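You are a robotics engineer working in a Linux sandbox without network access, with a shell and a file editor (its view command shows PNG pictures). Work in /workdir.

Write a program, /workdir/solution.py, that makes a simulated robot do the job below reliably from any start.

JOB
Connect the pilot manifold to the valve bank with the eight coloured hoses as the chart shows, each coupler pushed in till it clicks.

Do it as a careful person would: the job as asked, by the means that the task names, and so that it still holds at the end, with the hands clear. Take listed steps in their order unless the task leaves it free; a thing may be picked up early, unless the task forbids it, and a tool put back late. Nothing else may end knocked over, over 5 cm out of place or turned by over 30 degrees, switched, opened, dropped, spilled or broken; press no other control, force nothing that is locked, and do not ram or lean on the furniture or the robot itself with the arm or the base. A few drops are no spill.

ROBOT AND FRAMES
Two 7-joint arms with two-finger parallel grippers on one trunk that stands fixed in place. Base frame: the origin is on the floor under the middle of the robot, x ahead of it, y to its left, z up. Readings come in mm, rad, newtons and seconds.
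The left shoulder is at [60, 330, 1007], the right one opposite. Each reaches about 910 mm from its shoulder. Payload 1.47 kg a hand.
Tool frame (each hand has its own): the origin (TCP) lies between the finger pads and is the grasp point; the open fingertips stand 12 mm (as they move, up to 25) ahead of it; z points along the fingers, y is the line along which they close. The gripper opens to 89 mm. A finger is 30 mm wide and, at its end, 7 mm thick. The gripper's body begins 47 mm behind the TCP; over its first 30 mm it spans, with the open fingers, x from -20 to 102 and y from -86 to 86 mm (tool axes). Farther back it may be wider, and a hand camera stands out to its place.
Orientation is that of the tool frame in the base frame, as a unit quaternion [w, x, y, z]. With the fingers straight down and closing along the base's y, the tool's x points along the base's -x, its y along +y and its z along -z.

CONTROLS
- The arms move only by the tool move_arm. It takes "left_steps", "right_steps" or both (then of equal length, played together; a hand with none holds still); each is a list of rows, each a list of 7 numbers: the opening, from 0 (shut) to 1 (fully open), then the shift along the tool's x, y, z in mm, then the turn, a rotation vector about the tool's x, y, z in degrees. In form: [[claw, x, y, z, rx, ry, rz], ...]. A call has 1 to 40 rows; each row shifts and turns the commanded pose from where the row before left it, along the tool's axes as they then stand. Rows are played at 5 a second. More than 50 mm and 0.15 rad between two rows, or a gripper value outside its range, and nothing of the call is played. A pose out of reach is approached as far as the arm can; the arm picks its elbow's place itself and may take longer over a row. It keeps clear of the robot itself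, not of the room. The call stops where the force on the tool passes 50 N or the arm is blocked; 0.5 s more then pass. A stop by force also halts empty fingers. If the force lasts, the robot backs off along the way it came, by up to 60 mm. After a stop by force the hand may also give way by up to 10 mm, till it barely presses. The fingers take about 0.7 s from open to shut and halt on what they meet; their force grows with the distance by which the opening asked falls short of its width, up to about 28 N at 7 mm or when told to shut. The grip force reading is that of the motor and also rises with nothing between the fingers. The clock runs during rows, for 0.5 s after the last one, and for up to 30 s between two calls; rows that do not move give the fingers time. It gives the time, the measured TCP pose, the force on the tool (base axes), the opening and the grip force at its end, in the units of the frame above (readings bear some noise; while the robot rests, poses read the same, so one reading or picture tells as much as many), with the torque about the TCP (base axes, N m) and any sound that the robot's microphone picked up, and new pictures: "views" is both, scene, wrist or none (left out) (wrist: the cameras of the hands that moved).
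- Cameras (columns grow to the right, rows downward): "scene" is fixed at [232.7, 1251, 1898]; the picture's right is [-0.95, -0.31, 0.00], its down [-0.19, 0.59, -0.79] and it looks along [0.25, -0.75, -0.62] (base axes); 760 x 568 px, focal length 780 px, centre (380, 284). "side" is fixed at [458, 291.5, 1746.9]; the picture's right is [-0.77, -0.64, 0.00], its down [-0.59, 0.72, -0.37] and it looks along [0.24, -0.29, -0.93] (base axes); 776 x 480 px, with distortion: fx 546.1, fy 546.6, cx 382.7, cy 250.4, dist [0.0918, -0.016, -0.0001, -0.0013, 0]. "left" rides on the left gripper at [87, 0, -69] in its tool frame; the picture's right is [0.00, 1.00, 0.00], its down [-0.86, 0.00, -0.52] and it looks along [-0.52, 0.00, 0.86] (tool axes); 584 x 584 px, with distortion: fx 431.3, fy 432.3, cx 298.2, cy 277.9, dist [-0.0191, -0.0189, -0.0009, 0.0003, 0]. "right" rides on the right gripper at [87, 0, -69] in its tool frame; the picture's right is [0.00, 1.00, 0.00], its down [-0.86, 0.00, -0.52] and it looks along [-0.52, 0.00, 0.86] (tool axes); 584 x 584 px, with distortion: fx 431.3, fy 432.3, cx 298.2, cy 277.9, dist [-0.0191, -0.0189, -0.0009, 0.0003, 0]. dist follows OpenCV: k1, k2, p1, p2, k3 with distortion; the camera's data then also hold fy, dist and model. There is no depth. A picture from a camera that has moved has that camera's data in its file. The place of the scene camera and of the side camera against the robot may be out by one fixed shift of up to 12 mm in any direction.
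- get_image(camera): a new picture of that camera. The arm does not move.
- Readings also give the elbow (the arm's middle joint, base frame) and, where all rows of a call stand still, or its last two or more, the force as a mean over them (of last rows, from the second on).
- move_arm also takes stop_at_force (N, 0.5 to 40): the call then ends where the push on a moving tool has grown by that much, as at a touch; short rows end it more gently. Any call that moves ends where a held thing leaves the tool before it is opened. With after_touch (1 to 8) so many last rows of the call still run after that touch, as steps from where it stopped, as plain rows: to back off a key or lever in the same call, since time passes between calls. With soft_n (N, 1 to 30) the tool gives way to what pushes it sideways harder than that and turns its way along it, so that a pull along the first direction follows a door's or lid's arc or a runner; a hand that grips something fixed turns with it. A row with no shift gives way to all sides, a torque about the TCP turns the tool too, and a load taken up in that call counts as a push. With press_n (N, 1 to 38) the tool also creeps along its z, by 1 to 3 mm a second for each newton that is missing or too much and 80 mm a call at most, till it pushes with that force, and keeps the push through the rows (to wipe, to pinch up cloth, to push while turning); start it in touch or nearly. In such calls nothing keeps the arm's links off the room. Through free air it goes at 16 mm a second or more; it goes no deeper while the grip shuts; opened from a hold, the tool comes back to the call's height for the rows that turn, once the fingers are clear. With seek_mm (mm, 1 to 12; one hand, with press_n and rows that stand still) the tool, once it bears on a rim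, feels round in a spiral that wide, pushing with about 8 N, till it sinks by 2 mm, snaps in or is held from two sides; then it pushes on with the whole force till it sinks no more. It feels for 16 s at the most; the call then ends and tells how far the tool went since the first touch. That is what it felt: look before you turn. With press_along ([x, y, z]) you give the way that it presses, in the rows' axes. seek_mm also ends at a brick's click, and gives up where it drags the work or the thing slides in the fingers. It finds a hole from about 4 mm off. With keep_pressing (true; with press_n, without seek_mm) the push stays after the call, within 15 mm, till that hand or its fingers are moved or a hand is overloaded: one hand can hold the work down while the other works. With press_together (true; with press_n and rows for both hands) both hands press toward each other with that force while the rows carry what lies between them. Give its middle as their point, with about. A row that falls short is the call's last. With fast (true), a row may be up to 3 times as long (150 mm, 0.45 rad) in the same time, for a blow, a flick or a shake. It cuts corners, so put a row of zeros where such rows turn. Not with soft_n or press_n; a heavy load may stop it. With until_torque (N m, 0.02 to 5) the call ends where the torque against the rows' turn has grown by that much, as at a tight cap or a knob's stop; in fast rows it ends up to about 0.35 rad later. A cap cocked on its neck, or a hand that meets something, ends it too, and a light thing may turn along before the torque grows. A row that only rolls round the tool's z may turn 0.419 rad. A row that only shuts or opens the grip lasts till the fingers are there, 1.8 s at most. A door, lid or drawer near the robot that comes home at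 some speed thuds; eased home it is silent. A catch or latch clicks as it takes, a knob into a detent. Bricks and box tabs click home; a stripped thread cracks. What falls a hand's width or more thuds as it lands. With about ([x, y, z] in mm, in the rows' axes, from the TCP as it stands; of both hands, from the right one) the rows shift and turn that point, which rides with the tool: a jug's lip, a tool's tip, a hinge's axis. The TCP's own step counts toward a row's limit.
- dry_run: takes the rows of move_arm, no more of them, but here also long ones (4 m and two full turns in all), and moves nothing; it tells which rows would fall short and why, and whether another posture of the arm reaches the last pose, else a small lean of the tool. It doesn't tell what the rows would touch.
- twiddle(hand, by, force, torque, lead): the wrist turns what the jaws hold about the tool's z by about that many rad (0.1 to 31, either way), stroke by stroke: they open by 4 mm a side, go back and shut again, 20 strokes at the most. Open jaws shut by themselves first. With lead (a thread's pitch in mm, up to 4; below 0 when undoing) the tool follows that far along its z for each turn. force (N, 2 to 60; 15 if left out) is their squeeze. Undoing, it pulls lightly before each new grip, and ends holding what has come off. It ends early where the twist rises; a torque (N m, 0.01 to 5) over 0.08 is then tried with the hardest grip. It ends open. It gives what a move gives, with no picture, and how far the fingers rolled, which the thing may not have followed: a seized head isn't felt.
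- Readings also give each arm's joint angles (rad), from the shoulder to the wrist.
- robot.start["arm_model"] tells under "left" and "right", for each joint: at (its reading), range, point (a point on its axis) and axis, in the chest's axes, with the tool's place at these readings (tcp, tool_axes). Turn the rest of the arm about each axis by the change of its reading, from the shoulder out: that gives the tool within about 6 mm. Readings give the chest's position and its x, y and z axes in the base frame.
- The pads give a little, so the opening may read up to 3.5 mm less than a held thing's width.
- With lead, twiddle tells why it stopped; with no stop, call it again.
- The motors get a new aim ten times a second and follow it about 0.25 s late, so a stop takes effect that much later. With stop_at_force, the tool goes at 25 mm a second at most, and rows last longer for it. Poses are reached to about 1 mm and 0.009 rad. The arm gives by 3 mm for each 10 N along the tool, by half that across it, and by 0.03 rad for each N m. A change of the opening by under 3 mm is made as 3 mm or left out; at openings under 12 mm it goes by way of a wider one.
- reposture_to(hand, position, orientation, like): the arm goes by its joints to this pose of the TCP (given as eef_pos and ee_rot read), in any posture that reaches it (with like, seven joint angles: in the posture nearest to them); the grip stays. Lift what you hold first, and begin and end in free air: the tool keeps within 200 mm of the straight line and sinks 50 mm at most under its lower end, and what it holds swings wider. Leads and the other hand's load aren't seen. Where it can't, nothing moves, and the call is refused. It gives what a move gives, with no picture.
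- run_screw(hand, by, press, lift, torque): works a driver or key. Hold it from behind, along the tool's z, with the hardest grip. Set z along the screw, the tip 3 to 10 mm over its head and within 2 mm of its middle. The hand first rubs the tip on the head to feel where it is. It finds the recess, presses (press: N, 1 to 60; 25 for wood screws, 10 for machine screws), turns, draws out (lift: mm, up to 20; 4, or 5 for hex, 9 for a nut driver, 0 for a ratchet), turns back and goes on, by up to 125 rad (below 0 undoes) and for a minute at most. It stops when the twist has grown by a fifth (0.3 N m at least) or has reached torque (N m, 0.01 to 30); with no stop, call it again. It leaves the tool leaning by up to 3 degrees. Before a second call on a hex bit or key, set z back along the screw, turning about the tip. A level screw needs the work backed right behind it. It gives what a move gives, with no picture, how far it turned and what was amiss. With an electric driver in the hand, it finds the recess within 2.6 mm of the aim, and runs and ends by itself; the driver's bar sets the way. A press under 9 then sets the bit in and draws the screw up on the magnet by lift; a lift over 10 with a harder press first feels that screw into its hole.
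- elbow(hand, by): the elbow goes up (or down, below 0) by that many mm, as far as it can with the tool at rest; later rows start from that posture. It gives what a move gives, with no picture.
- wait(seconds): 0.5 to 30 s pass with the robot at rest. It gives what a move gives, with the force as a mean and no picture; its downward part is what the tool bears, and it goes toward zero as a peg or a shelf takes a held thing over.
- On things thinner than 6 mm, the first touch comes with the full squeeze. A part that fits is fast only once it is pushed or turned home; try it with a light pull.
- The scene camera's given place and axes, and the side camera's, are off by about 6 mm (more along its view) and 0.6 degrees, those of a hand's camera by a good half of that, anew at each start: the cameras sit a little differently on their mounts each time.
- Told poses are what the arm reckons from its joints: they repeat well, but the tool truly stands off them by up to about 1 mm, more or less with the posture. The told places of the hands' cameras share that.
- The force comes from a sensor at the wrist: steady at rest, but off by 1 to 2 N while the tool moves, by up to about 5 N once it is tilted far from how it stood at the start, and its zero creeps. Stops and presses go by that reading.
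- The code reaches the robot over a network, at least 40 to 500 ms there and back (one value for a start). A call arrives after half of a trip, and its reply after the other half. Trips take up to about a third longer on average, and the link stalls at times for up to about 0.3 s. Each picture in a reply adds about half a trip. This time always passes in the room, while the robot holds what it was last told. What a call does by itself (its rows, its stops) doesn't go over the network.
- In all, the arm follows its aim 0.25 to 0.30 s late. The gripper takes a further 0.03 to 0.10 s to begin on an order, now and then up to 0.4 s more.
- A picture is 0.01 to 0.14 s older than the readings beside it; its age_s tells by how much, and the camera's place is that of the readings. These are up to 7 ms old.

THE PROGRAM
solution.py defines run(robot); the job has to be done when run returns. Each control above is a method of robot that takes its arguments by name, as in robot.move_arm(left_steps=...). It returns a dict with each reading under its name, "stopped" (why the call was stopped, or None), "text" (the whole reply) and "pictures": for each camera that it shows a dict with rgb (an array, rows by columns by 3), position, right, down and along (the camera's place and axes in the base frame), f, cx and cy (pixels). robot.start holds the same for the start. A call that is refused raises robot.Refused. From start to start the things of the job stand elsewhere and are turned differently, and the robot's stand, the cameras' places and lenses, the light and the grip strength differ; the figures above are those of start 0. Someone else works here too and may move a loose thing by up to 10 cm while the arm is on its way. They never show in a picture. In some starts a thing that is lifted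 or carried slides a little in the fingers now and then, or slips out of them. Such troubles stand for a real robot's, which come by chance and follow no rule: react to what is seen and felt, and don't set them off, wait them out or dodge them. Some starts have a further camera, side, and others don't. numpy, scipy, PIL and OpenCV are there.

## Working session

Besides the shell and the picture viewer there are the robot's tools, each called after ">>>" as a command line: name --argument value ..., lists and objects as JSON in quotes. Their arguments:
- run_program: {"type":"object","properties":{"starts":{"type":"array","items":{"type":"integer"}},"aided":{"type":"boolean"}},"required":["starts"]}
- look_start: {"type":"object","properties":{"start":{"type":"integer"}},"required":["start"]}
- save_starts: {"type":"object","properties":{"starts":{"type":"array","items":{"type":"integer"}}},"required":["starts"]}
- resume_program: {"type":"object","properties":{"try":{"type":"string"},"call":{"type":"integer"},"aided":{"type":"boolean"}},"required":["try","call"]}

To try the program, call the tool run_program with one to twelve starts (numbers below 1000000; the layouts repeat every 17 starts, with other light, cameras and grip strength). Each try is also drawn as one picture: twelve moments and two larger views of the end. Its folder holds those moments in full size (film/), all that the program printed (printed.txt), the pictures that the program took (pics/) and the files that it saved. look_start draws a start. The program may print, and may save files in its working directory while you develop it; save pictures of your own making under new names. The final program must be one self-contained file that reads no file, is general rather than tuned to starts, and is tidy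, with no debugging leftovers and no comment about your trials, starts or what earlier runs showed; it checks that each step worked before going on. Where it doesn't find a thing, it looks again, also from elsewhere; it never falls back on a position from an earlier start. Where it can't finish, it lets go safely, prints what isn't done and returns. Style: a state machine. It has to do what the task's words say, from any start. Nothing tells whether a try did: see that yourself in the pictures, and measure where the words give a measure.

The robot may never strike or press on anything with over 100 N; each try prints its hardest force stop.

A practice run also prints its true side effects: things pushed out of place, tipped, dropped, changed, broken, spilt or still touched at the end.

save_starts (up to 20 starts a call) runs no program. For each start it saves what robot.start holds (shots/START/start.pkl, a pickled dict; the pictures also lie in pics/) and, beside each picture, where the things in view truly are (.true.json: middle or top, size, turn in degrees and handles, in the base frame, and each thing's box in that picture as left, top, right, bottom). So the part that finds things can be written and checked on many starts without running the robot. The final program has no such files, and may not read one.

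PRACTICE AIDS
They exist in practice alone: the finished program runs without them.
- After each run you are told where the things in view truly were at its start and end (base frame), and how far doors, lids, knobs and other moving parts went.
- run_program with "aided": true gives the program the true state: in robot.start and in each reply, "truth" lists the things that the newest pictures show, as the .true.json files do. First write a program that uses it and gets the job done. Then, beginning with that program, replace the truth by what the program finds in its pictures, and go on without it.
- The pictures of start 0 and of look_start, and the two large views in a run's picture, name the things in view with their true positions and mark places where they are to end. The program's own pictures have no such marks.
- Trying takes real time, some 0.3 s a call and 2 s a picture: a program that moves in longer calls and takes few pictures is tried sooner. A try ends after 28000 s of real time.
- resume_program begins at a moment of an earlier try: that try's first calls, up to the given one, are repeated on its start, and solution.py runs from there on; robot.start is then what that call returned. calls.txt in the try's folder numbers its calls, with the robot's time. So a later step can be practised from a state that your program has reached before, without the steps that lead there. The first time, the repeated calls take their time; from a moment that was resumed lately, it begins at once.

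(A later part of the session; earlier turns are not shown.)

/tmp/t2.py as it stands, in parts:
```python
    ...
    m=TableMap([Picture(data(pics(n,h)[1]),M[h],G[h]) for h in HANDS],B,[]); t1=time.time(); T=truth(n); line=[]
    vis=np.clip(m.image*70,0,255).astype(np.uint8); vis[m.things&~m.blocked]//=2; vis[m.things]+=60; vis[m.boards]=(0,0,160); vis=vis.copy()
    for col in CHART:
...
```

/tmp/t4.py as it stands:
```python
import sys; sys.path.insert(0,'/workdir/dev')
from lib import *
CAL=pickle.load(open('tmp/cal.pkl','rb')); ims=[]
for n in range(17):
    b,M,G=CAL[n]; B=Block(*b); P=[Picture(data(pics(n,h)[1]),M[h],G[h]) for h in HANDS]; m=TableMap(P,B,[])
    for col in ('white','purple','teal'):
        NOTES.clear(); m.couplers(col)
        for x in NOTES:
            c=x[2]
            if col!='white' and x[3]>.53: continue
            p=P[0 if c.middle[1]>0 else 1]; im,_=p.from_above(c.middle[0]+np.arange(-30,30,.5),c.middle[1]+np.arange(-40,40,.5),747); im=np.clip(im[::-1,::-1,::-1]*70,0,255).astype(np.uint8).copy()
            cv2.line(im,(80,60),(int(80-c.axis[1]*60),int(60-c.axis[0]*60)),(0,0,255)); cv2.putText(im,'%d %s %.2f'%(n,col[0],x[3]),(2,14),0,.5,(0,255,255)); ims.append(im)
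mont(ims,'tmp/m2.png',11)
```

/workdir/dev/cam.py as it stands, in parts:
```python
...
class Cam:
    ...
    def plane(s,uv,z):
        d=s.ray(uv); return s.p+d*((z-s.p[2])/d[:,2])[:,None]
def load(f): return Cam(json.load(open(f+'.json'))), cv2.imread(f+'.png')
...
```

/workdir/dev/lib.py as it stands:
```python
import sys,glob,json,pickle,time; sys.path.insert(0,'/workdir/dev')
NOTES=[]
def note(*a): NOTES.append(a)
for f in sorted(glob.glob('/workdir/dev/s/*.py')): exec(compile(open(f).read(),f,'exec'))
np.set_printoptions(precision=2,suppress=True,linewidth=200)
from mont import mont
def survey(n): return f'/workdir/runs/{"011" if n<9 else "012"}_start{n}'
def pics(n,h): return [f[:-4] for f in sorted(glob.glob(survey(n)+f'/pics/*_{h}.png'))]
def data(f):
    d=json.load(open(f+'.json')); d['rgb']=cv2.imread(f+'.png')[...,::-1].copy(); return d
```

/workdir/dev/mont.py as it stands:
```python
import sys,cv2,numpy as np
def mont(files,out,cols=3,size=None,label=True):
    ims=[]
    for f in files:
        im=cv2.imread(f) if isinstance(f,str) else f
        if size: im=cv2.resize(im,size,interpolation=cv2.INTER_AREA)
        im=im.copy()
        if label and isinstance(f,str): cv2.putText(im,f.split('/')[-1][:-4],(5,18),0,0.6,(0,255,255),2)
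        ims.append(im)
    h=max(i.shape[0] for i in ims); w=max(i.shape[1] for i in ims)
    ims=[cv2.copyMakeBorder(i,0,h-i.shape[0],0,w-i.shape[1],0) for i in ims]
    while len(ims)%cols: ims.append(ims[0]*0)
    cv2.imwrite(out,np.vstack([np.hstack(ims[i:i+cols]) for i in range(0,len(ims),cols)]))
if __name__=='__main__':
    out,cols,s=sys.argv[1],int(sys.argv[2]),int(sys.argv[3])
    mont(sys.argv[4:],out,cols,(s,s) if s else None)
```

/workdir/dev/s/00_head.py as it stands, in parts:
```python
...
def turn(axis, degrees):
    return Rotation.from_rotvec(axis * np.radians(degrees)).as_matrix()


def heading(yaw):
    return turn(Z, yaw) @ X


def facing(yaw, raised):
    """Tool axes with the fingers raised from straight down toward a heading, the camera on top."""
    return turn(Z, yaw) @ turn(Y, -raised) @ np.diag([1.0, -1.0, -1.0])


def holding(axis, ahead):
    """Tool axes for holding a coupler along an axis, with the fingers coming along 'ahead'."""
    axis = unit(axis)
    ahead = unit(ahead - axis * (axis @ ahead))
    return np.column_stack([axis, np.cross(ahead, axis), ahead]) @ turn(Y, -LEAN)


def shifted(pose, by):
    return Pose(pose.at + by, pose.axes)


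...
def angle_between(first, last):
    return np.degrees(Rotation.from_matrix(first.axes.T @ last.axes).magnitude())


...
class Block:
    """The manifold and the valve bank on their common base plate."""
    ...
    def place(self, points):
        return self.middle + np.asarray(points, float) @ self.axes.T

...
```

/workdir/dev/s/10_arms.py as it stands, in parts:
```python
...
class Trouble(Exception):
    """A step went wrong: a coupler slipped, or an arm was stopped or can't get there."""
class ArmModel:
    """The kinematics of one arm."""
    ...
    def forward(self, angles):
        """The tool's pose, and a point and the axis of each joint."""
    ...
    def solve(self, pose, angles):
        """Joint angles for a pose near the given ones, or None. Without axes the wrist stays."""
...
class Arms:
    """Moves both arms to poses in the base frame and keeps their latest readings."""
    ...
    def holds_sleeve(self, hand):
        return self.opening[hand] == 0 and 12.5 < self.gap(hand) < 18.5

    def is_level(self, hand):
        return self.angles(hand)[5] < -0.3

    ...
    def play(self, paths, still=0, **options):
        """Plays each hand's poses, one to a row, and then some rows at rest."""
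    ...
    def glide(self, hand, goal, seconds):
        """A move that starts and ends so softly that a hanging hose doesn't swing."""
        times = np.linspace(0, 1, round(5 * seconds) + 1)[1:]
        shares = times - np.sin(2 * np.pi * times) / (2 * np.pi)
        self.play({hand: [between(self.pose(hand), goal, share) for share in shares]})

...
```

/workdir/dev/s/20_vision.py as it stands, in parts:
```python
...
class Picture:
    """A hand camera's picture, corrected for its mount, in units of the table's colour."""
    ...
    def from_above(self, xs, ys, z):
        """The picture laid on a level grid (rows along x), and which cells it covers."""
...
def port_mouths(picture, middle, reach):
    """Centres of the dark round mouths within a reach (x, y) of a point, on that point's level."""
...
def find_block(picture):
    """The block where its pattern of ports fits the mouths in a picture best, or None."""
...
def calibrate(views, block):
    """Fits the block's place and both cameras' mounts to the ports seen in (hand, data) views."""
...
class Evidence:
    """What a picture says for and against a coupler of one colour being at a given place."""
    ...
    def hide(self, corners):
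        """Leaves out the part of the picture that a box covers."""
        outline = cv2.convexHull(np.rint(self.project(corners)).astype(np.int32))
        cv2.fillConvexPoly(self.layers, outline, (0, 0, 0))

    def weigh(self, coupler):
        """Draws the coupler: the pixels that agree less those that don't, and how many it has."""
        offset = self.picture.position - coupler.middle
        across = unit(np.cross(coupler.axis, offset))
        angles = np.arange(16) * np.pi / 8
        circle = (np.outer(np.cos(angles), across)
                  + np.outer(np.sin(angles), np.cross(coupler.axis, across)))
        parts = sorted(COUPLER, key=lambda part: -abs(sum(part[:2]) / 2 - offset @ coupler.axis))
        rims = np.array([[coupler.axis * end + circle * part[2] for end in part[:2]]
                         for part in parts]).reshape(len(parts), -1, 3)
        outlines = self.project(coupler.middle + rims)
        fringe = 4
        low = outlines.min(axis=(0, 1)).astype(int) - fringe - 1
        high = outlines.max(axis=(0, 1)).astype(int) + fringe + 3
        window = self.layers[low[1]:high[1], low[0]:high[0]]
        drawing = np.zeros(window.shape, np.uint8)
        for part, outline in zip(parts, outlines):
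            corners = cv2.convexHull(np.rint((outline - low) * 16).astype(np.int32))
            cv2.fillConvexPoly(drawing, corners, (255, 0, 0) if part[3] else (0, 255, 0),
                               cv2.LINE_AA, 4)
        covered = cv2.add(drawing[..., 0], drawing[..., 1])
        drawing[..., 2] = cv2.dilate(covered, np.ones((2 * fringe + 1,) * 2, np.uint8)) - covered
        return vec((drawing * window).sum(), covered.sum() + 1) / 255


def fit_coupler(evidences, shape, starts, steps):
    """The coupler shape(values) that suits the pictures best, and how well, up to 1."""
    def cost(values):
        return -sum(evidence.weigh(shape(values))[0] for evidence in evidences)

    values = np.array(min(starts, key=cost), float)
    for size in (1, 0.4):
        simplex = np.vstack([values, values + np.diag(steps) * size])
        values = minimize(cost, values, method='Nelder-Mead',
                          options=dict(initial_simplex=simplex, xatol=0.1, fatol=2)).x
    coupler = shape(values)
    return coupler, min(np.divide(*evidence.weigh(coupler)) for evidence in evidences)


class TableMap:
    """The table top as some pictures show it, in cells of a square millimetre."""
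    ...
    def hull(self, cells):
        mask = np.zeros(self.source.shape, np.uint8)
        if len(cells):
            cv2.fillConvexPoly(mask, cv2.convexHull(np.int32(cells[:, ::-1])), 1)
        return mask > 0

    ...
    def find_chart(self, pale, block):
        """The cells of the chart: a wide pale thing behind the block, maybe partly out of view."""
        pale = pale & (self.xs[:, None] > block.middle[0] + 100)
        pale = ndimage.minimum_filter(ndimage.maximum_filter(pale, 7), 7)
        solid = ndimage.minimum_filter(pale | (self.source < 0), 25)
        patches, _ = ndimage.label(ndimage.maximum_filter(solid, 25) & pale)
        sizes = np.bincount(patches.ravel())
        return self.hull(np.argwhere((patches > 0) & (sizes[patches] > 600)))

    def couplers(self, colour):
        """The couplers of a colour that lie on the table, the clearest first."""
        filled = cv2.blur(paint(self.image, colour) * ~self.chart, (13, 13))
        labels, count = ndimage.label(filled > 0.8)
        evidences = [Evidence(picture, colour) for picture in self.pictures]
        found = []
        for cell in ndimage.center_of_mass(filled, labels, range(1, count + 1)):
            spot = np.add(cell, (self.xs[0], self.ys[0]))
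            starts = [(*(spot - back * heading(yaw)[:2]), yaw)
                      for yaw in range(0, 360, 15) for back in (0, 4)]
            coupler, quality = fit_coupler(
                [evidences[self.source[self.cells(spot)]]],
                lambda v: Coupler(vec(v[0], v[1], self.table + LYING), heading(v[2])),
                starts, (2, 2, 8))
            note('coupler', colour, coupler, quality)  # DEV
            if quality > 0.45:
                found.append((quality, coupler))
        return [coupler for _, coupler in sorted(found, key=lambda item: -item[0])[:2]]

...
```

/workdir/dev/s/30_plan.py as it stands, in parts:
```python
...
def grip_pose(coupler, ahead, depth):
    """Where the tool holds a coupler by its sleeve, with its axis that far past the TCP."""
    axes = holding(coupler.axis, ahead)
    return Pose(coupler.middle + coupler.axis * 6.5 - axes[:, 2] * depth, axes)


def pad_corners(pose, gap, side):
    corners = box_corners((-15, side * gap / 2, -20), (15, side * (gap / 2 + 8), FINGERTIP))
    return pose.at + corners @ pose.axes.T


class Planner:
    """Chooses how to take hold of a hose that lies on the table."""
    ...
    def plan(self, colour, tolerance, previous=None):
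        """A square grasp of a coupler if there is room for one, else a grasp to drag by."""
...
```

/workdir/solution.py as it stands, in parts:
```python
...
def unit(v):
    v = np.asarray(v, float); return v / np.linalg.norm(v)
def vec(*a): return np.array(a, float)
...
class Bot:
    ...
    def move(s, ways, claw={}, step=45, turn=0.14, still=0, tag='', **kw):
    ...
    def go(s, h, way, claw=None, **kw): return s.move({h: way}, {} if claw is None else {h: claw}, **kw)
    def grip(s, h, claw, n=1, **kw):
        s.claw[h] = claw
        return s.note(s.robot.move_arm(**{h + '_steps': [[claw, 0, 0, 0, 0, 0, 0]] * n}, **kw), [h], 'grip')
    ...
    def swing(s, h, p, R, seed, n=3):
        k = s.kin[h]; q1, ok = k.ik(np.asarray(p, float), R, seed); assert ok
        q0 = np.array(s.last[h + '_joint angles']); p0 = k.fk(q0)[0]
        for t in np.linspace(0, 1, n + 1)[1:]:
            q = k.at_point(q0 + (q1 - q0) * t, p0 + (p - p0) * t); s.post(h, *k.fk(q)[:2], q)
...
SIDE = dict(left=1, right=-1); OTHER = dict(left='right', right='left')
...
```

View /workdir/tmp/m2.png

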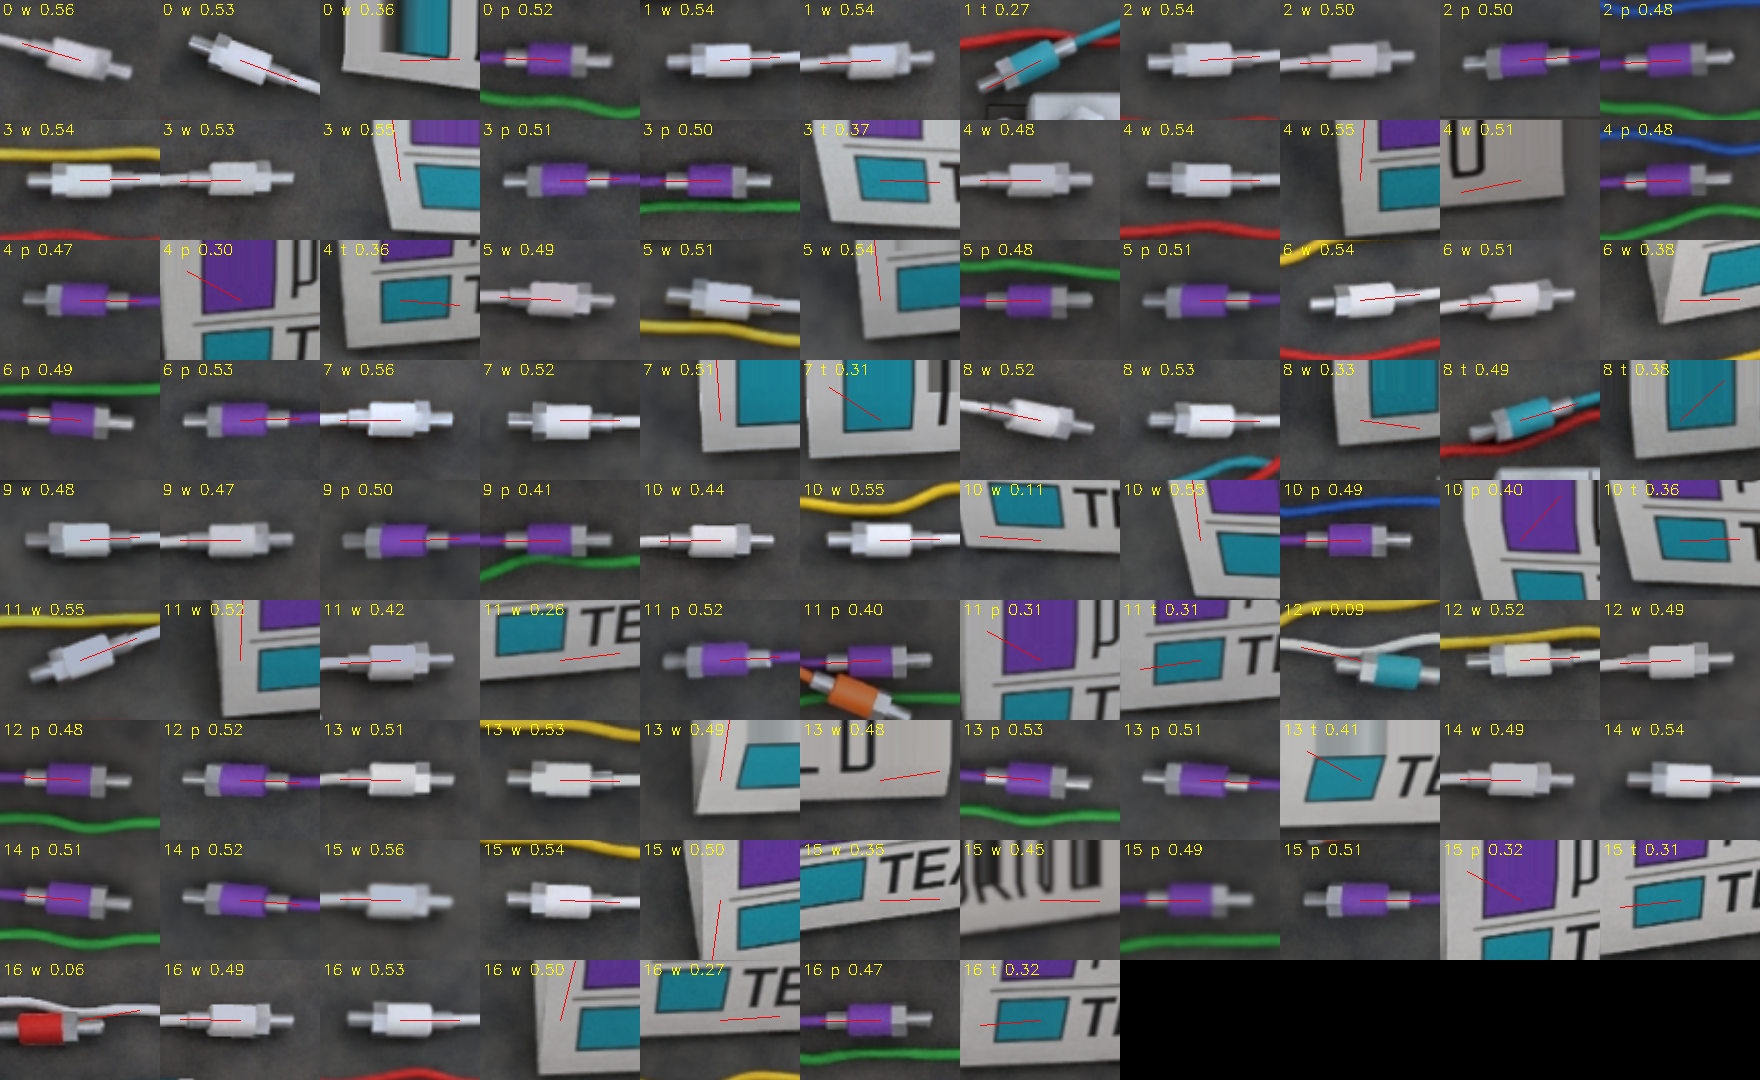

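```bash
cd /workdir/dev/s && python3 - <<'E'
s=open('20_vision.py').read()
a=s.index("        pale = pale & (self.xs"); b=s.index("    def couplers(")
s=s[:a]+'''        pale = pale & (self.xs[:, None] > block.middle[0] + 100)
        patches, _ = ndimage.label(ndimage.maximum_filter(ndimage.minimum_filter(pale, 9), 9))
        large = np.bincount(patches.ravel())[patches] > 1300
        return ndimage.maximum_filter(self.hull(np.argwhere((patches > 0) & large)), 5)

'''+s[b:]
s=s.replace('a wide pale thing behind the block, maybe partly out of view.','the large pale thing behind the block.')
a=s.index("        fringe = 4\n"); b=s.index("        covered = cv2.add")
s=s[:a]+'''        fringe, fine = 4, 3
        low = outlines.min(axis=(0, 1)).astype(int) - fringe - 1
        high = outlines.max(axis=(0, 1)).astype(int) + fringe + 3
        window = self.layers[low[1]:high[1], low[0]:high[0]]
        drawing = np.zeros((*(high - low)[::-1] * fine, 3), np.uint8)
        for part, outline in zip(parts, outlines):
            corners = cv2.convexHull(np.int32((outline - low + 0.5) * fine))
            cv2.fillConvexPoly(drawing, corners, (255, 0, 0) if part[3] else (0, 255, 0))
        drawing = cv2.resize(drawing, window.shape[1::-1], interpolation=cv2.INTER_AREA)
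'''+s[b:]
open('20_vision.py','w').write(s)
E
cd /workdir; sed -i 's/x\[3\]>.53/x[3]>.62/' /tmp/t4.py; python3 /tmp/t4.py; sed -i 's/vis\[m.things&~m.blocked\]\/\/=2; //; s/m.boards/m.chart/' /tmp/t2.py; python3 /tmp/t2.py; python3 - <<'E'
import sys; sys.path.insert(0,'/workdir/dev')
from cam import *
c,im=load('start0/pics/000_scene'); print(c.plane([[0,510],[270,158],[441,186],[330,567],[100,567]],740).round())
E
```

```text
0 re:0.70,0.12 ye:0.70,0.70 gr:0.61,0.65 pu:0.62,0.67 bl:0.67,0.69 te:0.71,0.70 or:0.73,0.73 wh:0.67,0.64 0.4 1.3
1 re:0.71,0.69 ye:0.68,0.70 gr:0.65,0.64 pu:0.66,0.67 bl:0.70,0.72 te:0.35,0.68 or:0.66,0.72 wh:0.65,0.64 0.3 1.3
2 re:0.71,0.69 ye:0.67,0.68 gr:0.59,0.56 pu:0.60,0.58 bl:0.68,0.66 te:0.67,0.67 or:0.68,0.71 wh:0.64,0.61 0.4 1.3
3 re:0.72,0.70 ye:0.70,0.69 gr:0.66,0.64 pu:0.61,0.60 bl:0.67,0.68 te:0.67,0.70 or:0.66,0.70 wh:0.65,0.64 0.4 1.2
4 re:0.70,0.71 ye:0.68,0.70 gr:0.47 pu:0.57,0.56 bl:0.67,0.66 te:0.66,0.66 or:0.69,0.69 wh:0.59,0.65 0.3 1.2
5 re:0.68,0.69 ye:0.64,0.66 gr:0.64,0.65 pu:0.58,0.60 bl:0.68,0.49 te:0.68,0.67 or:0.58,0.67 wh:0.59,0.60 0.3 1.2
6 re:0.68,0.70 ye:0.71,0.69 gr:0.67,0.63 pu:0.60,0.63 bl:0.67,0.67 te:0.70,0.68 or:0.67,0.71 wh:0.64,0.61 0.3 1.2
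7 re:0.72,0.70 ye:0.72,0.70 gr:0.60,0.64 pu:0.63,0.64 bl:0.70,0.72 te:0.71,0.70 or:0.73,0.71 wh:0.67,0.63 0.3 1.2
8 re:0.71,0.70 ye:0.70,0.66 gr:0.68,0.67 pu:0.64,0.64 bl:0.69,0.68 te:0.59,0.66 or:0.72,0.69 wh:0.63,0.63 0.3 1.2
9 re:0.69,0.67 ye:0.67,0.66 gr:0.57,0.04 pu:0.61,0.51 bl:0.65,0.70 te:0.66,0.67 or:0.69,0.71 wh:0.57,0.58 0.3 1.2
10 re:0.72,0.68 ye:0.71,0.65 gr:0.63,0.65 pu:0.66,0.59 bl:0.70,0.71 te:0.71,0.64 or:0.65,0.68 wh:0.55,0.66 0.3 1.2
11 re:0.69,0.68 ye:0.70,0.69 gr:0.66,0.61 pu:0.62,0.50 bl:0.69,0.67 te:0.66,0.66 or:0.67,0.72 wh:0.66,0.52 0.3 1.2
12 re:0.70,0.70 ye:0.70,0.66 gr:0.64,0.61 pu:0.57,0.61 bl:0.64,0.70 te:0.64,0.68 or:0.68,0.73 wh:0.13,0.62,0.60 0.3 1.2
13 re:0.69,0.70 ye:0.70,0.70 gr:0.67,0.65 pu:0.63,0.61 bl:0.69,0.71 te:0.71,0.71 or:0.70,0.71 wh:0.61,0.64 0.3 1.3
14 re:0.69,0.66 ye:0.70,0.68 gr:0.67,0.66 pu:0.60,0.62 bl:0.67,0.68 te:0.65,0.64 or:0.72,0.73 wh:0.60,0.64,0.47 0.3 1.2
15 re:0.73,0.70 ye:0.69,0.72 gr:0.65,0.63 pu:0.59,0.62 bl:0.67,0.69 te:0.66 or:0.71,0.63 wh:0.67,0.65 0.3 1.2
16 re:0.70,0.68 ye:0.68,0.69 gr:0.65,0.65 pu:0.66,0.58 bl:0.69,0.68 te:0.68,0.66 or:0.70,0.66 wh:0.10,0.60,0.64 0.3 1.3
167 [0.6  0.56 0.01 0.09] [0.98 1.12 0.71 0.7 ] [3.47 3.08 5.41 2.37]
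[[1127.  671.  740.]
 [1204. -629.  740.]
 [ 672. -633.  740.]
 [ 537.  592.  740.]
 [ 896.  711.  740.]]
```

```bash
cd /workdir/dev/s && cat > 40_job.py <<'E'
# ----------------------------------------------------------------------------------- the job

LOOKOUTS = ((620, 300, 390), (560, 200, 380), (700, 380, 340))    # x, y to the side, height
CATCH_YAW = 50
HANG_DROP = (22, -57, -475)    # from the holding TCP to the middle of the hanging coupler


class Job:
    """The state machine: each state does one step, checks it and returns the next state."""

    def __init__(self, robot):
        self.arms = Arms(robot)
        self.block = None
        self.mounts = {hand: np.zeros(6) for hand in HANDS}
        self.grey = {hand: 1 for hand in HANDS}
        self.plugged, self.tries = [], Counter()
        self.colour = self.grasp = self.parking = self.holder = None
        self.held, self.latched = {}, set()

    def run(self):
        state = self.survey
        while state:
            note('STATE', state.__name__, self.colour)  # DEV
            try:
                state = state()
            except Trouble as trouble:
                note('TROUBLE', trouble)  # DEV
                state = self.recover

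    # Places and pictures

    def spot(self, hand, x, y, height):
        """A point at a height over the table, with y counted toward the hand's own side."""
        return vec(x, SIDE[hand] * y, height + (self.block.table if self.block else BENCH_HEIGHT))

    def picture(self, hand, reply):
        return Picture(reply['pictures'][hand], self.mounts[hand], self.grey[hand])

    def look_from(self, poses):
        """Moves hands along their ways and returns their cameras' pictures."""
        reply = self.arms.move(poses, still=1, views='wrist')
        return {hand: self.picture(hand, reply) for hand in poses}

    def look_down(self, x, y, height):
        poses = {hand: Pose(self.spot(hand, x, y, height), facing(0, 31)) for hand in HANDS}
        for hand in HANDS:
            self.arms.opening[hand] = 1.0
            if self.arms.is_level(hand) or self.block is None:
                self.arms.swing(hand, poses[hand], FROM_ABOVE)
        return self.look_from({hand: [poses[hand]] for hand in HANDS})

    def planner(self, pictures):
        table_map = TableMap(list(pictures.values()), self.block, self.plugged)
        return Planner(self.arms.model, self.block, table_map, bool(self.plugged))

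    def port(self, hand):
        return self.block.place(PORTS[CHART[self.colour][HANDS.index(hand)]])

    def port_yaw(self, hand):
        """The heading from which a hand comes to its port; from the side if the way is taken."""
        name = CHART[self.colour][HANDS.index(hand)]
        taken = [port for colour in self.plugged for port in CHART[colour]]
        if name == 'DRIVE B' and 'DRIVE A' in taken:
            return self.block.yaw + 70
        return self.block.yaw + (-20 if hand == 'left' else 15)

    def over_port(self, hand, port, height, back=0):
        """The pose that has the held coupler upright, with its tip that high over a port."""
        ahead, held = heading(self.port_yaw(hand)), self.held[hand]
        pitch = np.degrees(np.arctan2(-held.axis[2], held.axis[0])) - LEAN
        axes = holding(Z, ahead) @ turn(Y, -pitch)
        return Pose(port + height * Z - back * ahead - axes @ (held.middle - TIP * held.axis), axes)

    def hanging_pose(self, x, y, height):
        side = SIDE[self.holder]
        return Pose(self.spot(self.holder, x, y, height), holding(-side * Y - 0.4 * Z, X - 0.6 * Z))

    # States

    def survey(self):
        """Finds the block and calibrates the hand cameras on its ports."""
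        for lookout in ((650, 120, 330), (580, 120, 380), (720, 130, 300)):
            pictures = self.look_down(*lookout)
            self.block = find_block(pictures['left']) or find_block(pictures['right'])
            if self.block:
                break
        else:
            return None
        for hand, picture in pictures.items():
            image, seen = picture.from_above(np.arange(560, 900, 4), np.arange(-400, 400, 4),
                                             self.block.table)
            self.grey[hand] = np.median(image[seen], axis=0)
        views = [(hand, picture.data) for hand, picture in pictures.items()]
        for x, y, z, yaw, raised in ((-20, 115, 130, 0, 25), (-22, 190, 90, -60, 10),
                                     (-90, 130, 110, -20, 78), (-42, 110, 60, -15, 78)):
            poses = {hand: Pose(self.block.place((x, SIDE[hand] * y, z)),
                                facing(self.block.yaw + SIDE[hand] * yaw, raised)) for hand in HANDS}
            for hand in HANDS:
                if raised > 60 and not self.arms.is_level(hand):
                    self.arms.swing(hand, poses[hand], LEVEL)
            pictures = self.look_from({hand: [poses[hand]] for hand in HANDS})
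            views += [(hand, picture.data) for hand, picture in pictures.items()]
        self.block, self.mounts = calibrate(views, self.block)
        note('calibrated', self.block.middle, self.block.yaw, self.mounts, self.grey)  # DEV
        self.arms.move({hand: [Pose(self.spot(hand, 560, 280, 210), facing(0, 78))] for hand in HANDS})
        return self.next_hose

    def next_hose(self):
        waiting = [colour for colour in CHART
                   if colour not in self.plugged and self.tries[colour, 'find'] < 9]
        if not waiting:
            return None
        self.colour, self.latched = waiting[0], set()
        return self.find

    def find(self):
        """Looks down on the table for a way to take the hose."""
        tries = self.tries[self.colour, 'find']
        if tries >= 9:
            return self.next_hose
        self.tries[self.colour, 'find'] += 1
        planner = self.planner(self.look_down(*LOOKOUTS[self.tries['unseen'] % len(LOOKOUTS)]))
        self.grasp = planner.plan(self.colour, self.tolerance())
        if self.grasp is None:
            self.tries['unseen'] += 1
            return self.find
        self.tries['unseen'] = 0
        self.parking = planner.parking(self.grasp)
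        return self.approach

    def tolerance(self):
        """How crowded a square grasp may be; the more tries have failed, the more."""
        return 25 + 40 * max(0, self.tries[self.colour, 'find'] - 2)

    def beside_block(self, hand, pose):
        """A pose on the way to a grasp and back that is clear of the plugged hoses."""
        x, y, _ = pose.at
        return Pose(self.spot(hand, min(x, 660), max(SIDE[hand] * y, 380), 190), pose.axes)

    def approach(self):
        """Hovers over the grasp and looks again from there, in case the hose has moved."""
        hand = self.holder = self.grasp.hand
        way = [self.beside_block(hand, self.grasp.pose)]
        for _ in range(3):
            self.arms.opening[hand] = self.grasp.gap / FULL_GAP
            pictures = self.look_from({hand: way + [shifted(self.grasp.pose, 50 * Z)]})
            previous = self.grasp
            self.grasp = self.planner(pictures).plan(self.colour, self.tolerance() + 25, previous)
            if self.grasp is None or self.grasp.hand != hand:
                break
            if (np.linalg.norm(self.grasp.pose.at - previous.pose.at) < 20
                    and angle_between(self.grasp.pose, previous.pose) < 25):
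                return self.take
            way = [self.beside_block(hand, grasp.pose) for grasp in (previous, self.grasp)]
        return self.back_off

    def back_off(self):
        """Opens the hand that is down at the table and takes it away."""
        hand = self.holder
        self.arms.grip(hand, 40)
        pose = self.arms.pose(hand)
        self.arms.go(hand, shifted(pose, 45 * Z), self.beside_block(hand, pose))
        return self.find

    def take(self):
        """Feels for the table with the fingertips and shuts them."""
        hand, pose, gap, square = self.grasp
        self.arms.opening[hand] = gap / FULL_GAP
        self.arms.go(hand, shifted(pose, 30 * Z), shifted(pose, 6 * Z), speed=100)
        self.arms.go(hand, shifted(pose, -8 * Z), stop_at_force=4)
        if gap > 40:    # the fingers reach farther as they shut
            self.arms.go(hand, shifted(self.arms.pose(hand), -pose.axes[2, 2] * (gap - 40) / 6 * Z))
        self.arms.grip(hand, 0)
        note('took', self.arms.pose(hand).at - pose.at, self.arms.gap(hand))  # DEV
        if square and self.arms.holds_sleeve(hand):
            return self.lift
        return self.drag if self.arms.gap(hand) > 2.5 else self.back_off

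    def drag(self):
        """Pulls the end of the hose to a free place and lets go of it there."""
        hand = self.holder
        pose = self.arms.pose(hand)
        parking = Pose(vec(*self.parking.at[:2], pose.at[2] + 3), pose.axes)
        self.arms.go(hand, shifted(pose, 30 * Z), shifted(parking, 30 * Z), parking, speed=130)
        return self.back_off

    def lift(self):
        """Draws the hose out past the end of the block and up, its far end trailing."""
        hand, side = self.holder, SIDE[self.holder]
        pose = self.arms.pose(hand)
        self.arms.carrying.add(hand)
        self.arms.go(hand, shifted(pose, 25 * Z),
                     Pose(self.spot(hand, min(pose.at[0], 680), 510, 120), holding(-side * Y, -Z)),
                     Pose(self.spot(hand, 640, 490, 340), holding(-side * Y, 0.6 * X - Z)),
                     self.hanging_pose(620, 470, 480), speed=150)
        return self.hang

    def hang(self):
        """Lifts the far end off the table so slowly that it hangs still, before the other hand."""
        hand, catcher = self.holder, OTHER[self.holder]
        waiting = Pose(self.spot(catcher, 540, 150, 190), facing(SIDE[hand] * 35, 78))
        if not self.arms.is_level(catcher):
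            self.arms.swing(catcher, waiting, LEVEL)
        self.arms.opening[catcher] = 1.0
        self.arms.go(catcher, waiting, self.catch_pose(self.hanging_coupler(), 90))
        self.arms.go(hand, self.hanging_pose(620, 470, 493), speed=20)
        self.arms.go(hand, self.hanging_pose(620, 470, 509), speed=RISE(self))
        self.arms.glide(hand, self.hanging_pose(585, 330, 590), 4.4)
        watch(self)  # DEV
        return self.catch

    def hanging_coupler(self):
        """Where the free coupler should hang."""
        return Coupler(self.hanging_pose(585, 330, 590).at
                       + HANG_DROP * vec(1, SIDE[self.holder], 1), Z)

    def catch_pose(self, coupler, back=0):
        ahead = heading(SIDE[self.holder] * CATCH_YAW)
        return shifted(grip_pose(coupler, ahead, 17), -back * ahead)

    def catch(self):
        """Finds the hanging coupler in two views and grips it with the free hand."""
        hand = OTHER[self.holder]
        expected = self.hanging_coupler()
        aside = 22 * np.cross(Z, heading(SIDE[self.holder] * CATCH_YAW))
        evidences = [Evidence(self.look_from({hand: [pose]})[hand], self.colour) for pose in (
            shifted(self.catch_pose(expected, 70), aside - 15 * Z),
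            shifted(self.catch_pose(expected, 30), -aside + 5 * Z))]
        coupler, quality = fit_coupler(
            evidences, lambda v: Coupler(expected.middle + v[:3], unit(vec(v[3], v[4], 57.3))),
            [(x, y, 0, 0, 0) for x in range(-30, 31, 5) for y in range(-30, 31, 5)], (3,) * 5)
        note('hanging', coupler, quality)  # DEV
        self.arms.go(hand, self.catch_pose(coupler, 25), self.catch_pose(coupler), speed=80)
        self.arms.grip(hand, 0)
        self.arms.carrying.add(hand)
        if not self.arms.holds_sleeve(hand):
            raise Trouble('the hanging coupler was missed')
        return self.bring

    def gauge_pose(self, hand):
        return Pose(self.spot(hand, 540, 65, 160), facing(-SIDE[hand] * CATCH_YAW, 78))

    def bring(self):
        """Brings both couplers upright in front of the block, with the hose arching over them."""
        hand, catcher, side = self.holder, OTHER[self.holder], SIDE[self.holder]
        high = Pose(self.spot(hand, 570, 140, 430), holding(-side * Y + 0.3 * Z, X - 0.6 * Z))
        self.arms.move({hand: [high], catcher: [self.gauge_pose(catcher)]}, speed=150)
        self.arms.swing(hand, Pose(self.spot(hand, 555, 150, 160), facing(-side * 35, 78)), LEVEL)
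        return self.gauge

    def gauge(self):
        """Measures how each coupler sits in its hand, with the cameras of both hands."""
        pictures = self.look_from({hand: [self.gauge_pose(hand)] for hand in HANDS})
        for hand in HANDS:
            pose, evidences = self.arms.pose(hand), []
            for picture in pictures.values():
                evidences.append(Evidence(picture, self.colour))
                for side in (1, -1):
                    if side * (picture.position - pose.at) @ pose.axes[:, 1] > -20:
                        evidences[-1].hide(pad_corners(pose, self.arms.gap(hand), side))
            coupler, quality = fit_coupler(
                evidences,
                lambda v: Coupler(pose.at + pose.axes @ (v[0], 0, v[1]),
                                  pose.axes @ turn(Y, LEAN + v[2]) @ X),
                [(x, z, 0) for x in range(-14, 3, 4) for z in range(11, 26, 3)], (2, 2, 4))
            self.held[hand] = Coupler((coupler.middle - pose.at) @ pose.axes,
                                      coupler.axis @ pose.axes)
            note('held', hand, self.held[hand].middle, np.degrees(np.arctan2(-self.held[hand].axis[2], self.held[hand].axis[0])) - LEAN, quality, 'world', coupler.middle)  # DEV
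        return self.enter

    def enter(self):
        """Sets both couplers into their ports."""
        ways = {}
        for hand in HANDS:
            near = self.over_port(hand, self.port(hand), 32, 80)
            ways[hand] = [Pose(vec(min(near.at[0], 580), *near.at[1:]), near.axes), near,
                          self.over_port(hand, self.port(hand), 32)]
        pictures = self.look_from(ways)
        ports = {}
        for hand in HANDS:
            mouths = port_mouths(pictures[hand], self.port(hand), (20, 20))
            ports[hand] = next((mouth for mouth in mouths
                                if np.linalg.norm(mouth - self.port(hand)) < 5), self.port(hand))
            note('port', hand, len(mouths), ports[hand] - self.port(hand))  # DEV
        self.arms.move({hand: [self.over_port(hand, ports[hand], 4)] for hand in HANDS}, speed=60,
                       views='wrist',  # DEV
                       )
        for hand in HANDS:
            home = self.over_port(hand, ports[hand], -NIPPLE + 1.5)
            self.arms.go(hand, home, stop_at_force=5)
            note('entered', hand, self.arms.pose(hand).at - home.at)  # DEV
            if self.arms.pose(hand).at[2] > home.at[2] + 5:
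                self.arms.play({hand: []}, still=2, press_n=14, seek_mm=5,
                               press_along=(-Z @ home.axes).tolist())
                note('sought', hand, self.arms.pose(hand).at - home.at)  # DEV
        return self.latch

    def shoulder_pose(self, hand):
        """The pose that has the fingers round the ferrule, just over the sleeve's shoulder."""
        axes = holding(Z, heading(self.port_yaw(hand)))
        return Pose(self.port(hand) + 36 * Z - axes @ (-15, 0, 13), axes)

    def latch(self):
        """Moves each grip up to the ferrule and pushes on the sleeve's shoulder till it clicks."""
        for hand in HANDS:
            self.arms.grip(hand, 26)
            self.arms.go(hand, self.shoulder_pose(hand), speed=100)
            self.arms.grip(hand, 0)
        for hand in HANDS:
            reply = self.arms.go(hand, shifted(self.shoulder_pose(hand), -25 * Z), stop_at_force=40)
            if 'snap' in str(reply.get('heard')):
                self.latched.add(hand)
        note('latched', self.latched)  # DEV
        return self.withdraw

    def withdraw(self):
        """Opens both hands and draws them back the way they came."""
        self.arms.carrying.clear()
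        for hand in HANDS:
            self.arms.opening[hand] = 26 / FULL_GAP
        self.arms.play({hand: [] for hand in HANDS}, still=2)
        ways = {}
        for hand in HANDS:
            back = shifted(self.shoulder_pose(hand), 8 * Z - 95 * heading(self.port_yaw(hand)))
            ways[hand] = [shifted(self.shoulder_pose(hand), 2 * Z), back,
                          Pose(self.spot(hand, 560, 280, 210), facing(0, 78))]
        self.arms.move(ways, speed=150,
                       views='scene',  # DEV
                       )
        self.plugged.append(self.colour)
        return self.next_hose

    def recover(self):
        return None


def run(robot):
    robot = spy(robot)  # DEV
    Job(robot).run()
E
cat > ../tail.py <<'E'


import time as _t, pickle as _p, json as _j
np.set_printoptions(precision=1, suppress=True, linewidth=200)
_T0 = _t.time(); _S = dict(n=0, colour=None)
def note(*a):
    if a[0] == 'STATE': _S['colour'] = a[2]
    if a[0] == 'calibrated': _p.dump((np.r_[a[1], a[2]], a[3], a[4]), open('cal.pkl', 'wb'))
    with open('log.txt', 'a') as f: print('  ', *[round(float(x), 2) if isinstance(x, (float, np.floating)) else (f'{x.middle} {np.round(x.axis * 57.3, 1)}' if isinstance(x, Coupler) else x) for x in a], file=f)
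class spy:
    def __init__(s, robot): s.robot = robot; s.start = robot.start; s.Refused = robot.Refused
    def __getattr__(s, name):
        def call(**kw):
            r = getattr(s.robot, name)(**kw); _S['n'] += 1
            hands = [h for h in HANDS if h + '_steps' in kw or kw.get('hand') == h]
            stop = r.get('stopped'); stop = 'TOUCH' if stop and 'as much as was asked' in stop else stop
            line = f"#{_S['n']} {name[:4]} t={r.get('time', '')}" + (f' STOP {stop}' if stop else '') + (f" HEARD {r['heard']}" if r.get('heard') else '')
            for h in hands: line += f" | {h[0]} {np.array(r[h + '_eef_pos'])} F{np.array(r[h + '_force'])} g{r[h + '_finger_gap']}"
            T = r.get('truth') or []; T = T if isinstance(T, list) else T.get('things', [])
            if r.get('pictures'):
                line += ' PIC ' + ' '.join(f"{t['centre']}y{t.get('yaw')}t{t.get('tilt')}" for t in T if t['name'] == f"{_S['colour']} coupler")
            with open('log.txt', 'a') as f: print(line, file=f)
            with open('replies.jsonl', 'a') as f: print(_j.dumps(dict(n=_S['n'], name=name, colour=_S['colour'], **{k: v for k, v in r.items() if k not in ('pictures', 'text')}), default=str), file=f)
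            return r
        return call
def watch(job):
    for i in range(6): job.arms.call('get_image', camera=OTHER[job.holder])
def RISE(job): return dict(red=1.5, yellow=3, green=1.5, blue=6, orange=3).get(job.colour, 1.5)
E
cat > ../build.sh <<'E'
#!/bin/bash
# dev build: parts + logging tail (+ optional experiment file)
cd /workdir; cat dev/s/*.py dev/tail.py "$@" > solution.py; python3 -m py_compile solution.py
E
chmod +x ../build.sh; cd /workdir; cat > /tmp/x.py <<'E'
for _c in ('purple','blue','teal','orange','white'): del CHART[_c]
E
dev/build.sh /tmp/x.py; cat > /tmp/t5.py <<'E'
import sys; sys.path.insert(0,'/workdir/dev')
from lib import *
st=pickle.load(open('shots/0/start.pkl','rb'))
class R: start=st
j=Job(R); j.block=Block(702,0,789,0); M=j.arms.model
for A in HANDS:
    j.holder=A; B=OTHER[A]; s=SIDE[A]
    for name,h,p,seed in [('look',A,Pose(j.spot(A,*l),facing(0,31)),FROM_ABOVE) for l in LOOKOUTS]+[
      ('lift1',A,Pose(j.spot(A,680,510,120),holding(-s*Y,-Z)),FROM_ABOVE),('lift2',A,Pose(j.spot(A,640,490,340),holding(-s*Y,.6*X-Z)),FROM_ABOVE),('liftoff',A,j.hanging_pose(620,470,480),FROM_ABOVE),('hang',A,j.hanging_pose(585,330,590),FROM_ABOVE),
      ('wait',B,Pose(j.spot(B,540,150,190),facing(s*35,78)),LEVEL),('pre',B,j.catch_pose(j.hanging_coupler(),90),LEVEL),('catch',B,j.catch_pose(j.hanging_coupler(),-25),LEVEL),('gauge',A,j.gauge_pose(A),LEVEL),('high',A,Pose(j.spot(A,570,140,430),holding(-s*Y+.3*Z,X-.6*Z)),FROM_ABOVE),
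      ('teal','right',Pose(vec(720,-190,815),facing(70,78)),LEVEL),('teal0','right',Pose(vec(580,-266,860),facing(70,78)),LEVEL),('out',A,Pose(j.spot(A,560,280,210),facing(0,78)),LEVEL)]:
        print(A,name,p.at,M[h].solve(p,seed))
E
python3 /tmp/t5.py
```

```text
left look [ 620.  300. 1130.] [ 0.03 -0.12  0.04  1.92 -0.04  0.8   0.08]
left look [ 560.  200. 1120.] [ 0.1  -0.26  0.19  2.07 -0.14  0.81  0.36]
left look [ 700.  380. 1080.] [-0.05  0.17 -0.04  1.72  0.08  0.71 -0.14]
left lift1 [680. 510. 860.] [-0.22  0.67  0.    1.43 -0.24  1.01 -1.66]
left lift2 [ 640.  490. 1080.] [-0.13  0.02 -0.12  1.93 -0.13  0.63 -1.68]
left liftoff [ 620.  470. 1220.] [-0.07 -0.26 -0.22  2.12 -1.11  0.16 -0.99]
left hang [ 585.  330. 1330.] [ 0.16 -0.39 -0.02  1.94 -0.92  0.67 -1.07]
left wait [ 540. -150.  930.] [-0.58  0.59  0.73  2.67 -0.45 -1.17 -0.34]
left pre [538.46 191.32 865.03] [ 0.25  1.12  0.76  1.9  -0.05 -1.   -0.67]
left catch [612.38 279.41 865.03] [ 0.47  1.33  0.74  1.28 -0.01 -0.68 -0.73]
left gauge [540.  65. 900.] [-0.47  0.79  0.71  2.48 -0.66 -1.03 -0.38]
left high [ 570.  140. 1170.] [ 0.14 -0.32  0.26  2.19 -0.84  0.46 -0.24]
left teal [ 720. -190.  815.] None
left teal0 [ 580. -266.  860.] [-0.82  1.15  0.59  1.6  -2.16 -1.04  0.66]
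left out [560. 280. 950.] [-0.51  0.48  0.77  2.71  0.26 -1.37 -0.34]
right look [ 620. -300. 1130.] [ 0.03 -0.12  0.04  1.92 -0.04  0.8   0.08]
right look [ 560. -200. 1120.] [ 0.1  -0.26  0.19  2.07 -0.14  0.81  0.36]
right look [ 700. -380. 1080.] [-0.05  0.17 -0.04  1.72  0.08  0.71 -0.14]
right lift1 [ 680. -510.  860.] [-0.22  0.67  0.    1.43 -0.24  1.01 -1.66]
right lift2 [ 640. -490. 1080.] [-0.13  0.02 -0.12  1.93 -0.13  0.63 -1.68]
right liftoff [ 620. -470. 1220.] [-0.07 -0.26 -0.22  2.12 -1.11  0.16 -0.99]
right hang [ 585. -330. 1330.] [ 0.16 -0.39 -0.02  1.94 -0.92  0.67 -1.07]
right wait [540. 150. 930.] [-0.58  0.59  0.73  2.67 -0.45 -1.17 -0.34]
right pre [ 538.46 -191.32  865.03] [ 0.25  1.12  0.76  1.9  -0.05 -1.   -0.67]
right catch [ 612.38 -279.41  865.03] [ 0.47  1.33  0.74  1.28 -0.01 -0.68 -0.73]
right gauge [540. -65. 900.] [-0.47  0.79  0.71  2.48 -0.66 -1.03 -0.38]
right high [ 570. -140. 1170.] [ 0.14 -0.32  0.26  2.19 -0.84  0.46 -0.24]
right teal [ 720. -190.  815.] None
right teal0 [ 580. -266.  860.] [-0.82  1.15  0.59  1.6  -2.16 -1.04  0.66]
right out [ 560. -280.  950.] [-0.51  0.48  0.77  2.71  0.26 -1.37 -0.34]
```

```bash
cd /workdir; cat > /tmp/t6.py <<'E'
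import sys; sys.path.insert(0,'/workdir/dev')
from lib import *
st=pickle.load(open('shots/0/start.pkl','rb')); M=ArmModel(st,'right')
for raised in (78,70):
  q=LEVEL
  for yaw in range(15,95,5):
    p=Pose(vec(727,-171,813)-21*heading(yaw),facing(yaw,raised)); r=M.solve(p,q)
    if r is not None: q=r; P=M.forward(r)[1]; print(raised,yaw,r,P[3].round(),P[5].round(),P[6].round())
    else: print(raised,yaw,None)
rng=np.random.default_rng(0)
for yaw in (45,55,65):
  p=Pose(vec(727,-171,813)-21*heading(yaw),facing(yaw,78)); S=[]
  for i in range(40):
    r=M.solve(p,rng.uniform(M.low,M.high)*.7)
    if r is not None and abs(r[0])<1.6: P=M.forward(r)[1]; S.append((r,P[3].round(),P[5].round()))
  for s in S[:8]: print(yaw,*s)
E
python3 /tmp/t6.py
```

```text
78 15 [-0.24  1.14  0.57  1.98 -0.11 -1.17 -0.5 ] [ 343. -371. 1091.] [ 451. -207.  799.] [ 565. -214.  844.]
78 20 [-0.3   1.13  0.55  1.98 -0.26 -1.11 -0.46] [ 340. -387. 1092.] [ 455. -234.  798.] [ 570. -228.  844.]
78 25 [-0.35  1.13  0.54  1.97 -0.41 -1.05 -0.41] [ 336. -403. 1091.] [ 463. -261.  796.] [ 575. -242.  844.]
78 30 [-0.41  1.14  0.54  1.94 -0.58 -0.98 -0.35] [ 332. -420. 1087.] [ 474. -287.  794.] [ 582. -255.  844.]
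78 35 [-0.47  1.17  0.55  1.89 -0.77 -0.9  -0.26] [ 328. -436. 1080.] [ 488. -314.  793.] [ 590. -267.  844.]
78 40 [-0.53  1.21  0.56  1.8  -0.99 -0.82 -0.14] [ 324. -452. 1069.] [ 507. -341.  791.] [ 599. -279.  844.]
78 45 [-0.58  1.26  0.59  1.68 -1.25 -0.75  0.04] [ 321. -465. 1054.] [ 532. -370.  790.] [ 608. -290.  844.]
78 50 [-0.57  1.32  0.59  1.5  -1.55 -0.74  0.3 ] [ 323. -465. 1039.] [ 566. -398.  793.] [ 619. -299.  844.]
78 55 [-0.5   1.36  0.53  1.29 -1.75 -0.83  0.56] [ 332. -449. 1025.] [ 602. -420.  801.] [ 631. -308.  844.]
78 60 [-0.41  1.43  0.44  1.03 -1.88 -0.96  0.78] [ 342. -427. 1003.] [ 636. -435.  811.] [ 643. -316.  844.]
78 65 None
78 70 None
78 75 None
78 80 None
78 85 None
78 90 None
70 15 [-0.25  1.02  0.59  2.04  0.02 -1.02 -0.53] [ 332. -369. 1122.] [ 451. -205.  836.] [ 571. -213.  864.]
70 20 [-0.32  1.02  0.59  2.05 -0.13 -0.95 -0.5 ] [ 328. -388. 1122.] [ 455. -231.  835.] [ 575. -226.  864.]
70 25 [-0.39  1.03  0.6   2.04 -0.29 -0.88 -0.47] [ 325. -407. 1120.] [ 462. -257.  834.] [ 580. -239.  864.]
70 30 [-0.47  1.06  0.62  2.02 -0.47 -0.8  -0.43] [ 320. -427. 1114.] [ 472. -282.  832.] [ 587. -252.  864.]
70 35 [-0.55  1.1   0.65  1.97 -0.66 -0.71 -0.37] [ 315. -450. 1104.] [ 484. -307.  831.] [ 594. -264.  864.]
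70 40 [-0.65  1.17  0.72  1.91 -0.88 -0.59 -0.3 ] [ 308. -475. 1086.] [ 500. -333.  829.] [ 603. -275.  864.]
70 45 [-0.79  1.31  0.86  1.81 -1.22 -0.39 -0.17] [ 294. -509. 1049.] [ 521. -359.  827.] [ 613. -285.  864.]
70 50 [-1.02  1.7   1.22  1.82 -1.31  0.05 -0.48] [ 252. -551.  952.] [ 522. -360.  834.] [ 623. -295.  864.]
70 55 [-1.07  1.84  1.35  1.8  -1.2   0.26 -0.73] [ 240. -550.  919.] [ 529. -365.  844.] [ 634. -304.  864.]
70 60 [-1.07  1.9   1.43  1.75 -1.1   0.42 -0.89] [ 238. -545.  904.] [ 541. -375.  853.] [ 646. -311.  864.]
70 65 [-1.04  1.94  1.5   1.69 -1.02  0.56 -1.02] [ 242. -539.  898.] [ 556. -385.  860.] [ 659. -318.  864.]
70 70 [-1.01  1.96  1.55  1.61 -0.94  0.7  -1.12] [ 250. -531.  896.] [ 572. -396.  867.] [ 672. -323.  864.]
70 75 [-0.96  1.95  1.6   1.51 -0.88  0.83 -1.22] [ 260. -522.  899.] [ 590. -406.  873.] [ 685. -327.  864.]
70 80 [-0.89  1.94  1.65  1.4  -0.81  0.96 -1.3 ] [ 273. -511.  905.] [ 610. -414.  878.] [ 699. -330.  864.]
70 85 [-0.82  1.92  1.68  1.26 -0.76  1.09 -1.38] [ 288. -496.  913.] [ 630. -421.  884.] [ 713. -332.  864.]
70 90 [-0.72  1.88  1.71  1.09 -0.71  1.23 -1.47] [ 305. -477.  924.] [ 651. -427.  890.] [ 727. -333.  864.]
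45 [-0.6   0.91  0.73  1.85  2.    0.63 -2.96] [ 291. -446. 1156.] [ 543. -336.  938.]
45 [-0.94  1.47  1.32  1.76  1.8   0.06  2.97] [ 274. -537. 1024.] [ 561. -354.  938.]
45 [-0.92  1.74  1.3   1.46 -2.96 -0.2   1.19] [ 273. -527.  943.] [ 587. -411.  837.]
45 [-0.48  1.21  0.47  1.66 -1.21 -0.84  0.1 ] [ 329. -444. 1065.] [ 536. -373.  790.]
45 [ 0.52  0.82 -0.57  1.94  2.4   1.27 -2.52] [ 286. -233. 1174.] [ 519. -316.  925.]
45 [ 1.21  1.98 -1.41  2.01 -2.91  1.61 -1.54] [ 202. -100.  883.] [ 487. -303.  862.]
45 [-0.08  1.14 -0.04  1.6  -0.99 -1.15  0.36] [ 347. -356. 1080.] [ 550. -386.  795.]
45 [ 0.4   1.36 -0.76  1.51 -0.57 -1.48  0.8 ] [ 345. -248. 1031.] [ 572. -403.  813.]
55 [-0.92  1.37  1.21  1.81  1.05  0.23 -2.54] [ 274. -532. 1048.] [ 549. -351.  926.]
55 [-0.78  1.98  1.82  1.23  2.19 -0.64  2.01] [ 291. -485.  903.] [ 636. -420.  897.]
55 [ 0.01  0.79 -0.07  1.79  1.98  1.13 -2.6 ] [ 305. -330. 1176.] [ 552. -352.  928.]
55 [ 0.14  0.8  -0.22  1.8   2.04  1.21 -2.57] [ 305. -308. 1175.] [ 550. -351.  927.]
55 [-0.28  1.28  0.18  1.29 -1.45 -1.05  0.55] [ 346. -403. 1042.] [ 601. -420.  801.]
55 [-0.16  1.27 -0.01  1.28 -1.3  -1.16  0.59] [ 352. -377. 1043.] [ 603. -421.  802.]
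55 [-1.1   1.98  1.38  1.81 -1.07  0.23 -0.97] [ 227. -542.  882.] [ 520. -357.  823.]
55 [-0.78  1.98  1.82  1.24  2.19 -0.64  2.02] [ 291. -486.  903.] [ 636. -420.  897.]
65 [ 0.87  1.96 -1.52  1.74 -2.97  2.01 -1.65] [ 274. -157.  894.] [ 548. -376.  870.]
65 [ 0.87  1.97 -1.52  1.75 -2.96  2.01 -1.64] [ 273. -158.  891.] [ 548. -376.  870.]
65 [-0.58  1.01  0.66  1.64  1.32  0.81 -2.49] [ 303. -452. 1128.] [ 579. -378.  923.]
65 [ 0.38  0.99 -0.62  1.67  2.08  1.55 -2.41] [ 321. -260. 1132.] [ 575. -377.  919.]
65 [-0.61  1.03  0.7   1.65  1.28  0.78 -2.48] [ 302. -458. 1123.] [ 579. -378.  923.]
65 [ 0.01  0.88 -0.13  1.64  1.8   1.27 -2.49] [ 318. -335. 1155.] [ 579. -378.  924.]
65 [ 0.26  0.93 -0.46  1.66  1.98  1.45 -2.44] [ 321. -285. 1143.] [ 577. -377.  921.]
65 [-1.06  1.98  1.47  1.7  -0.79  0.5  -1.26] [ 236. -537.  886.] [ 548. -383.  841.]
```

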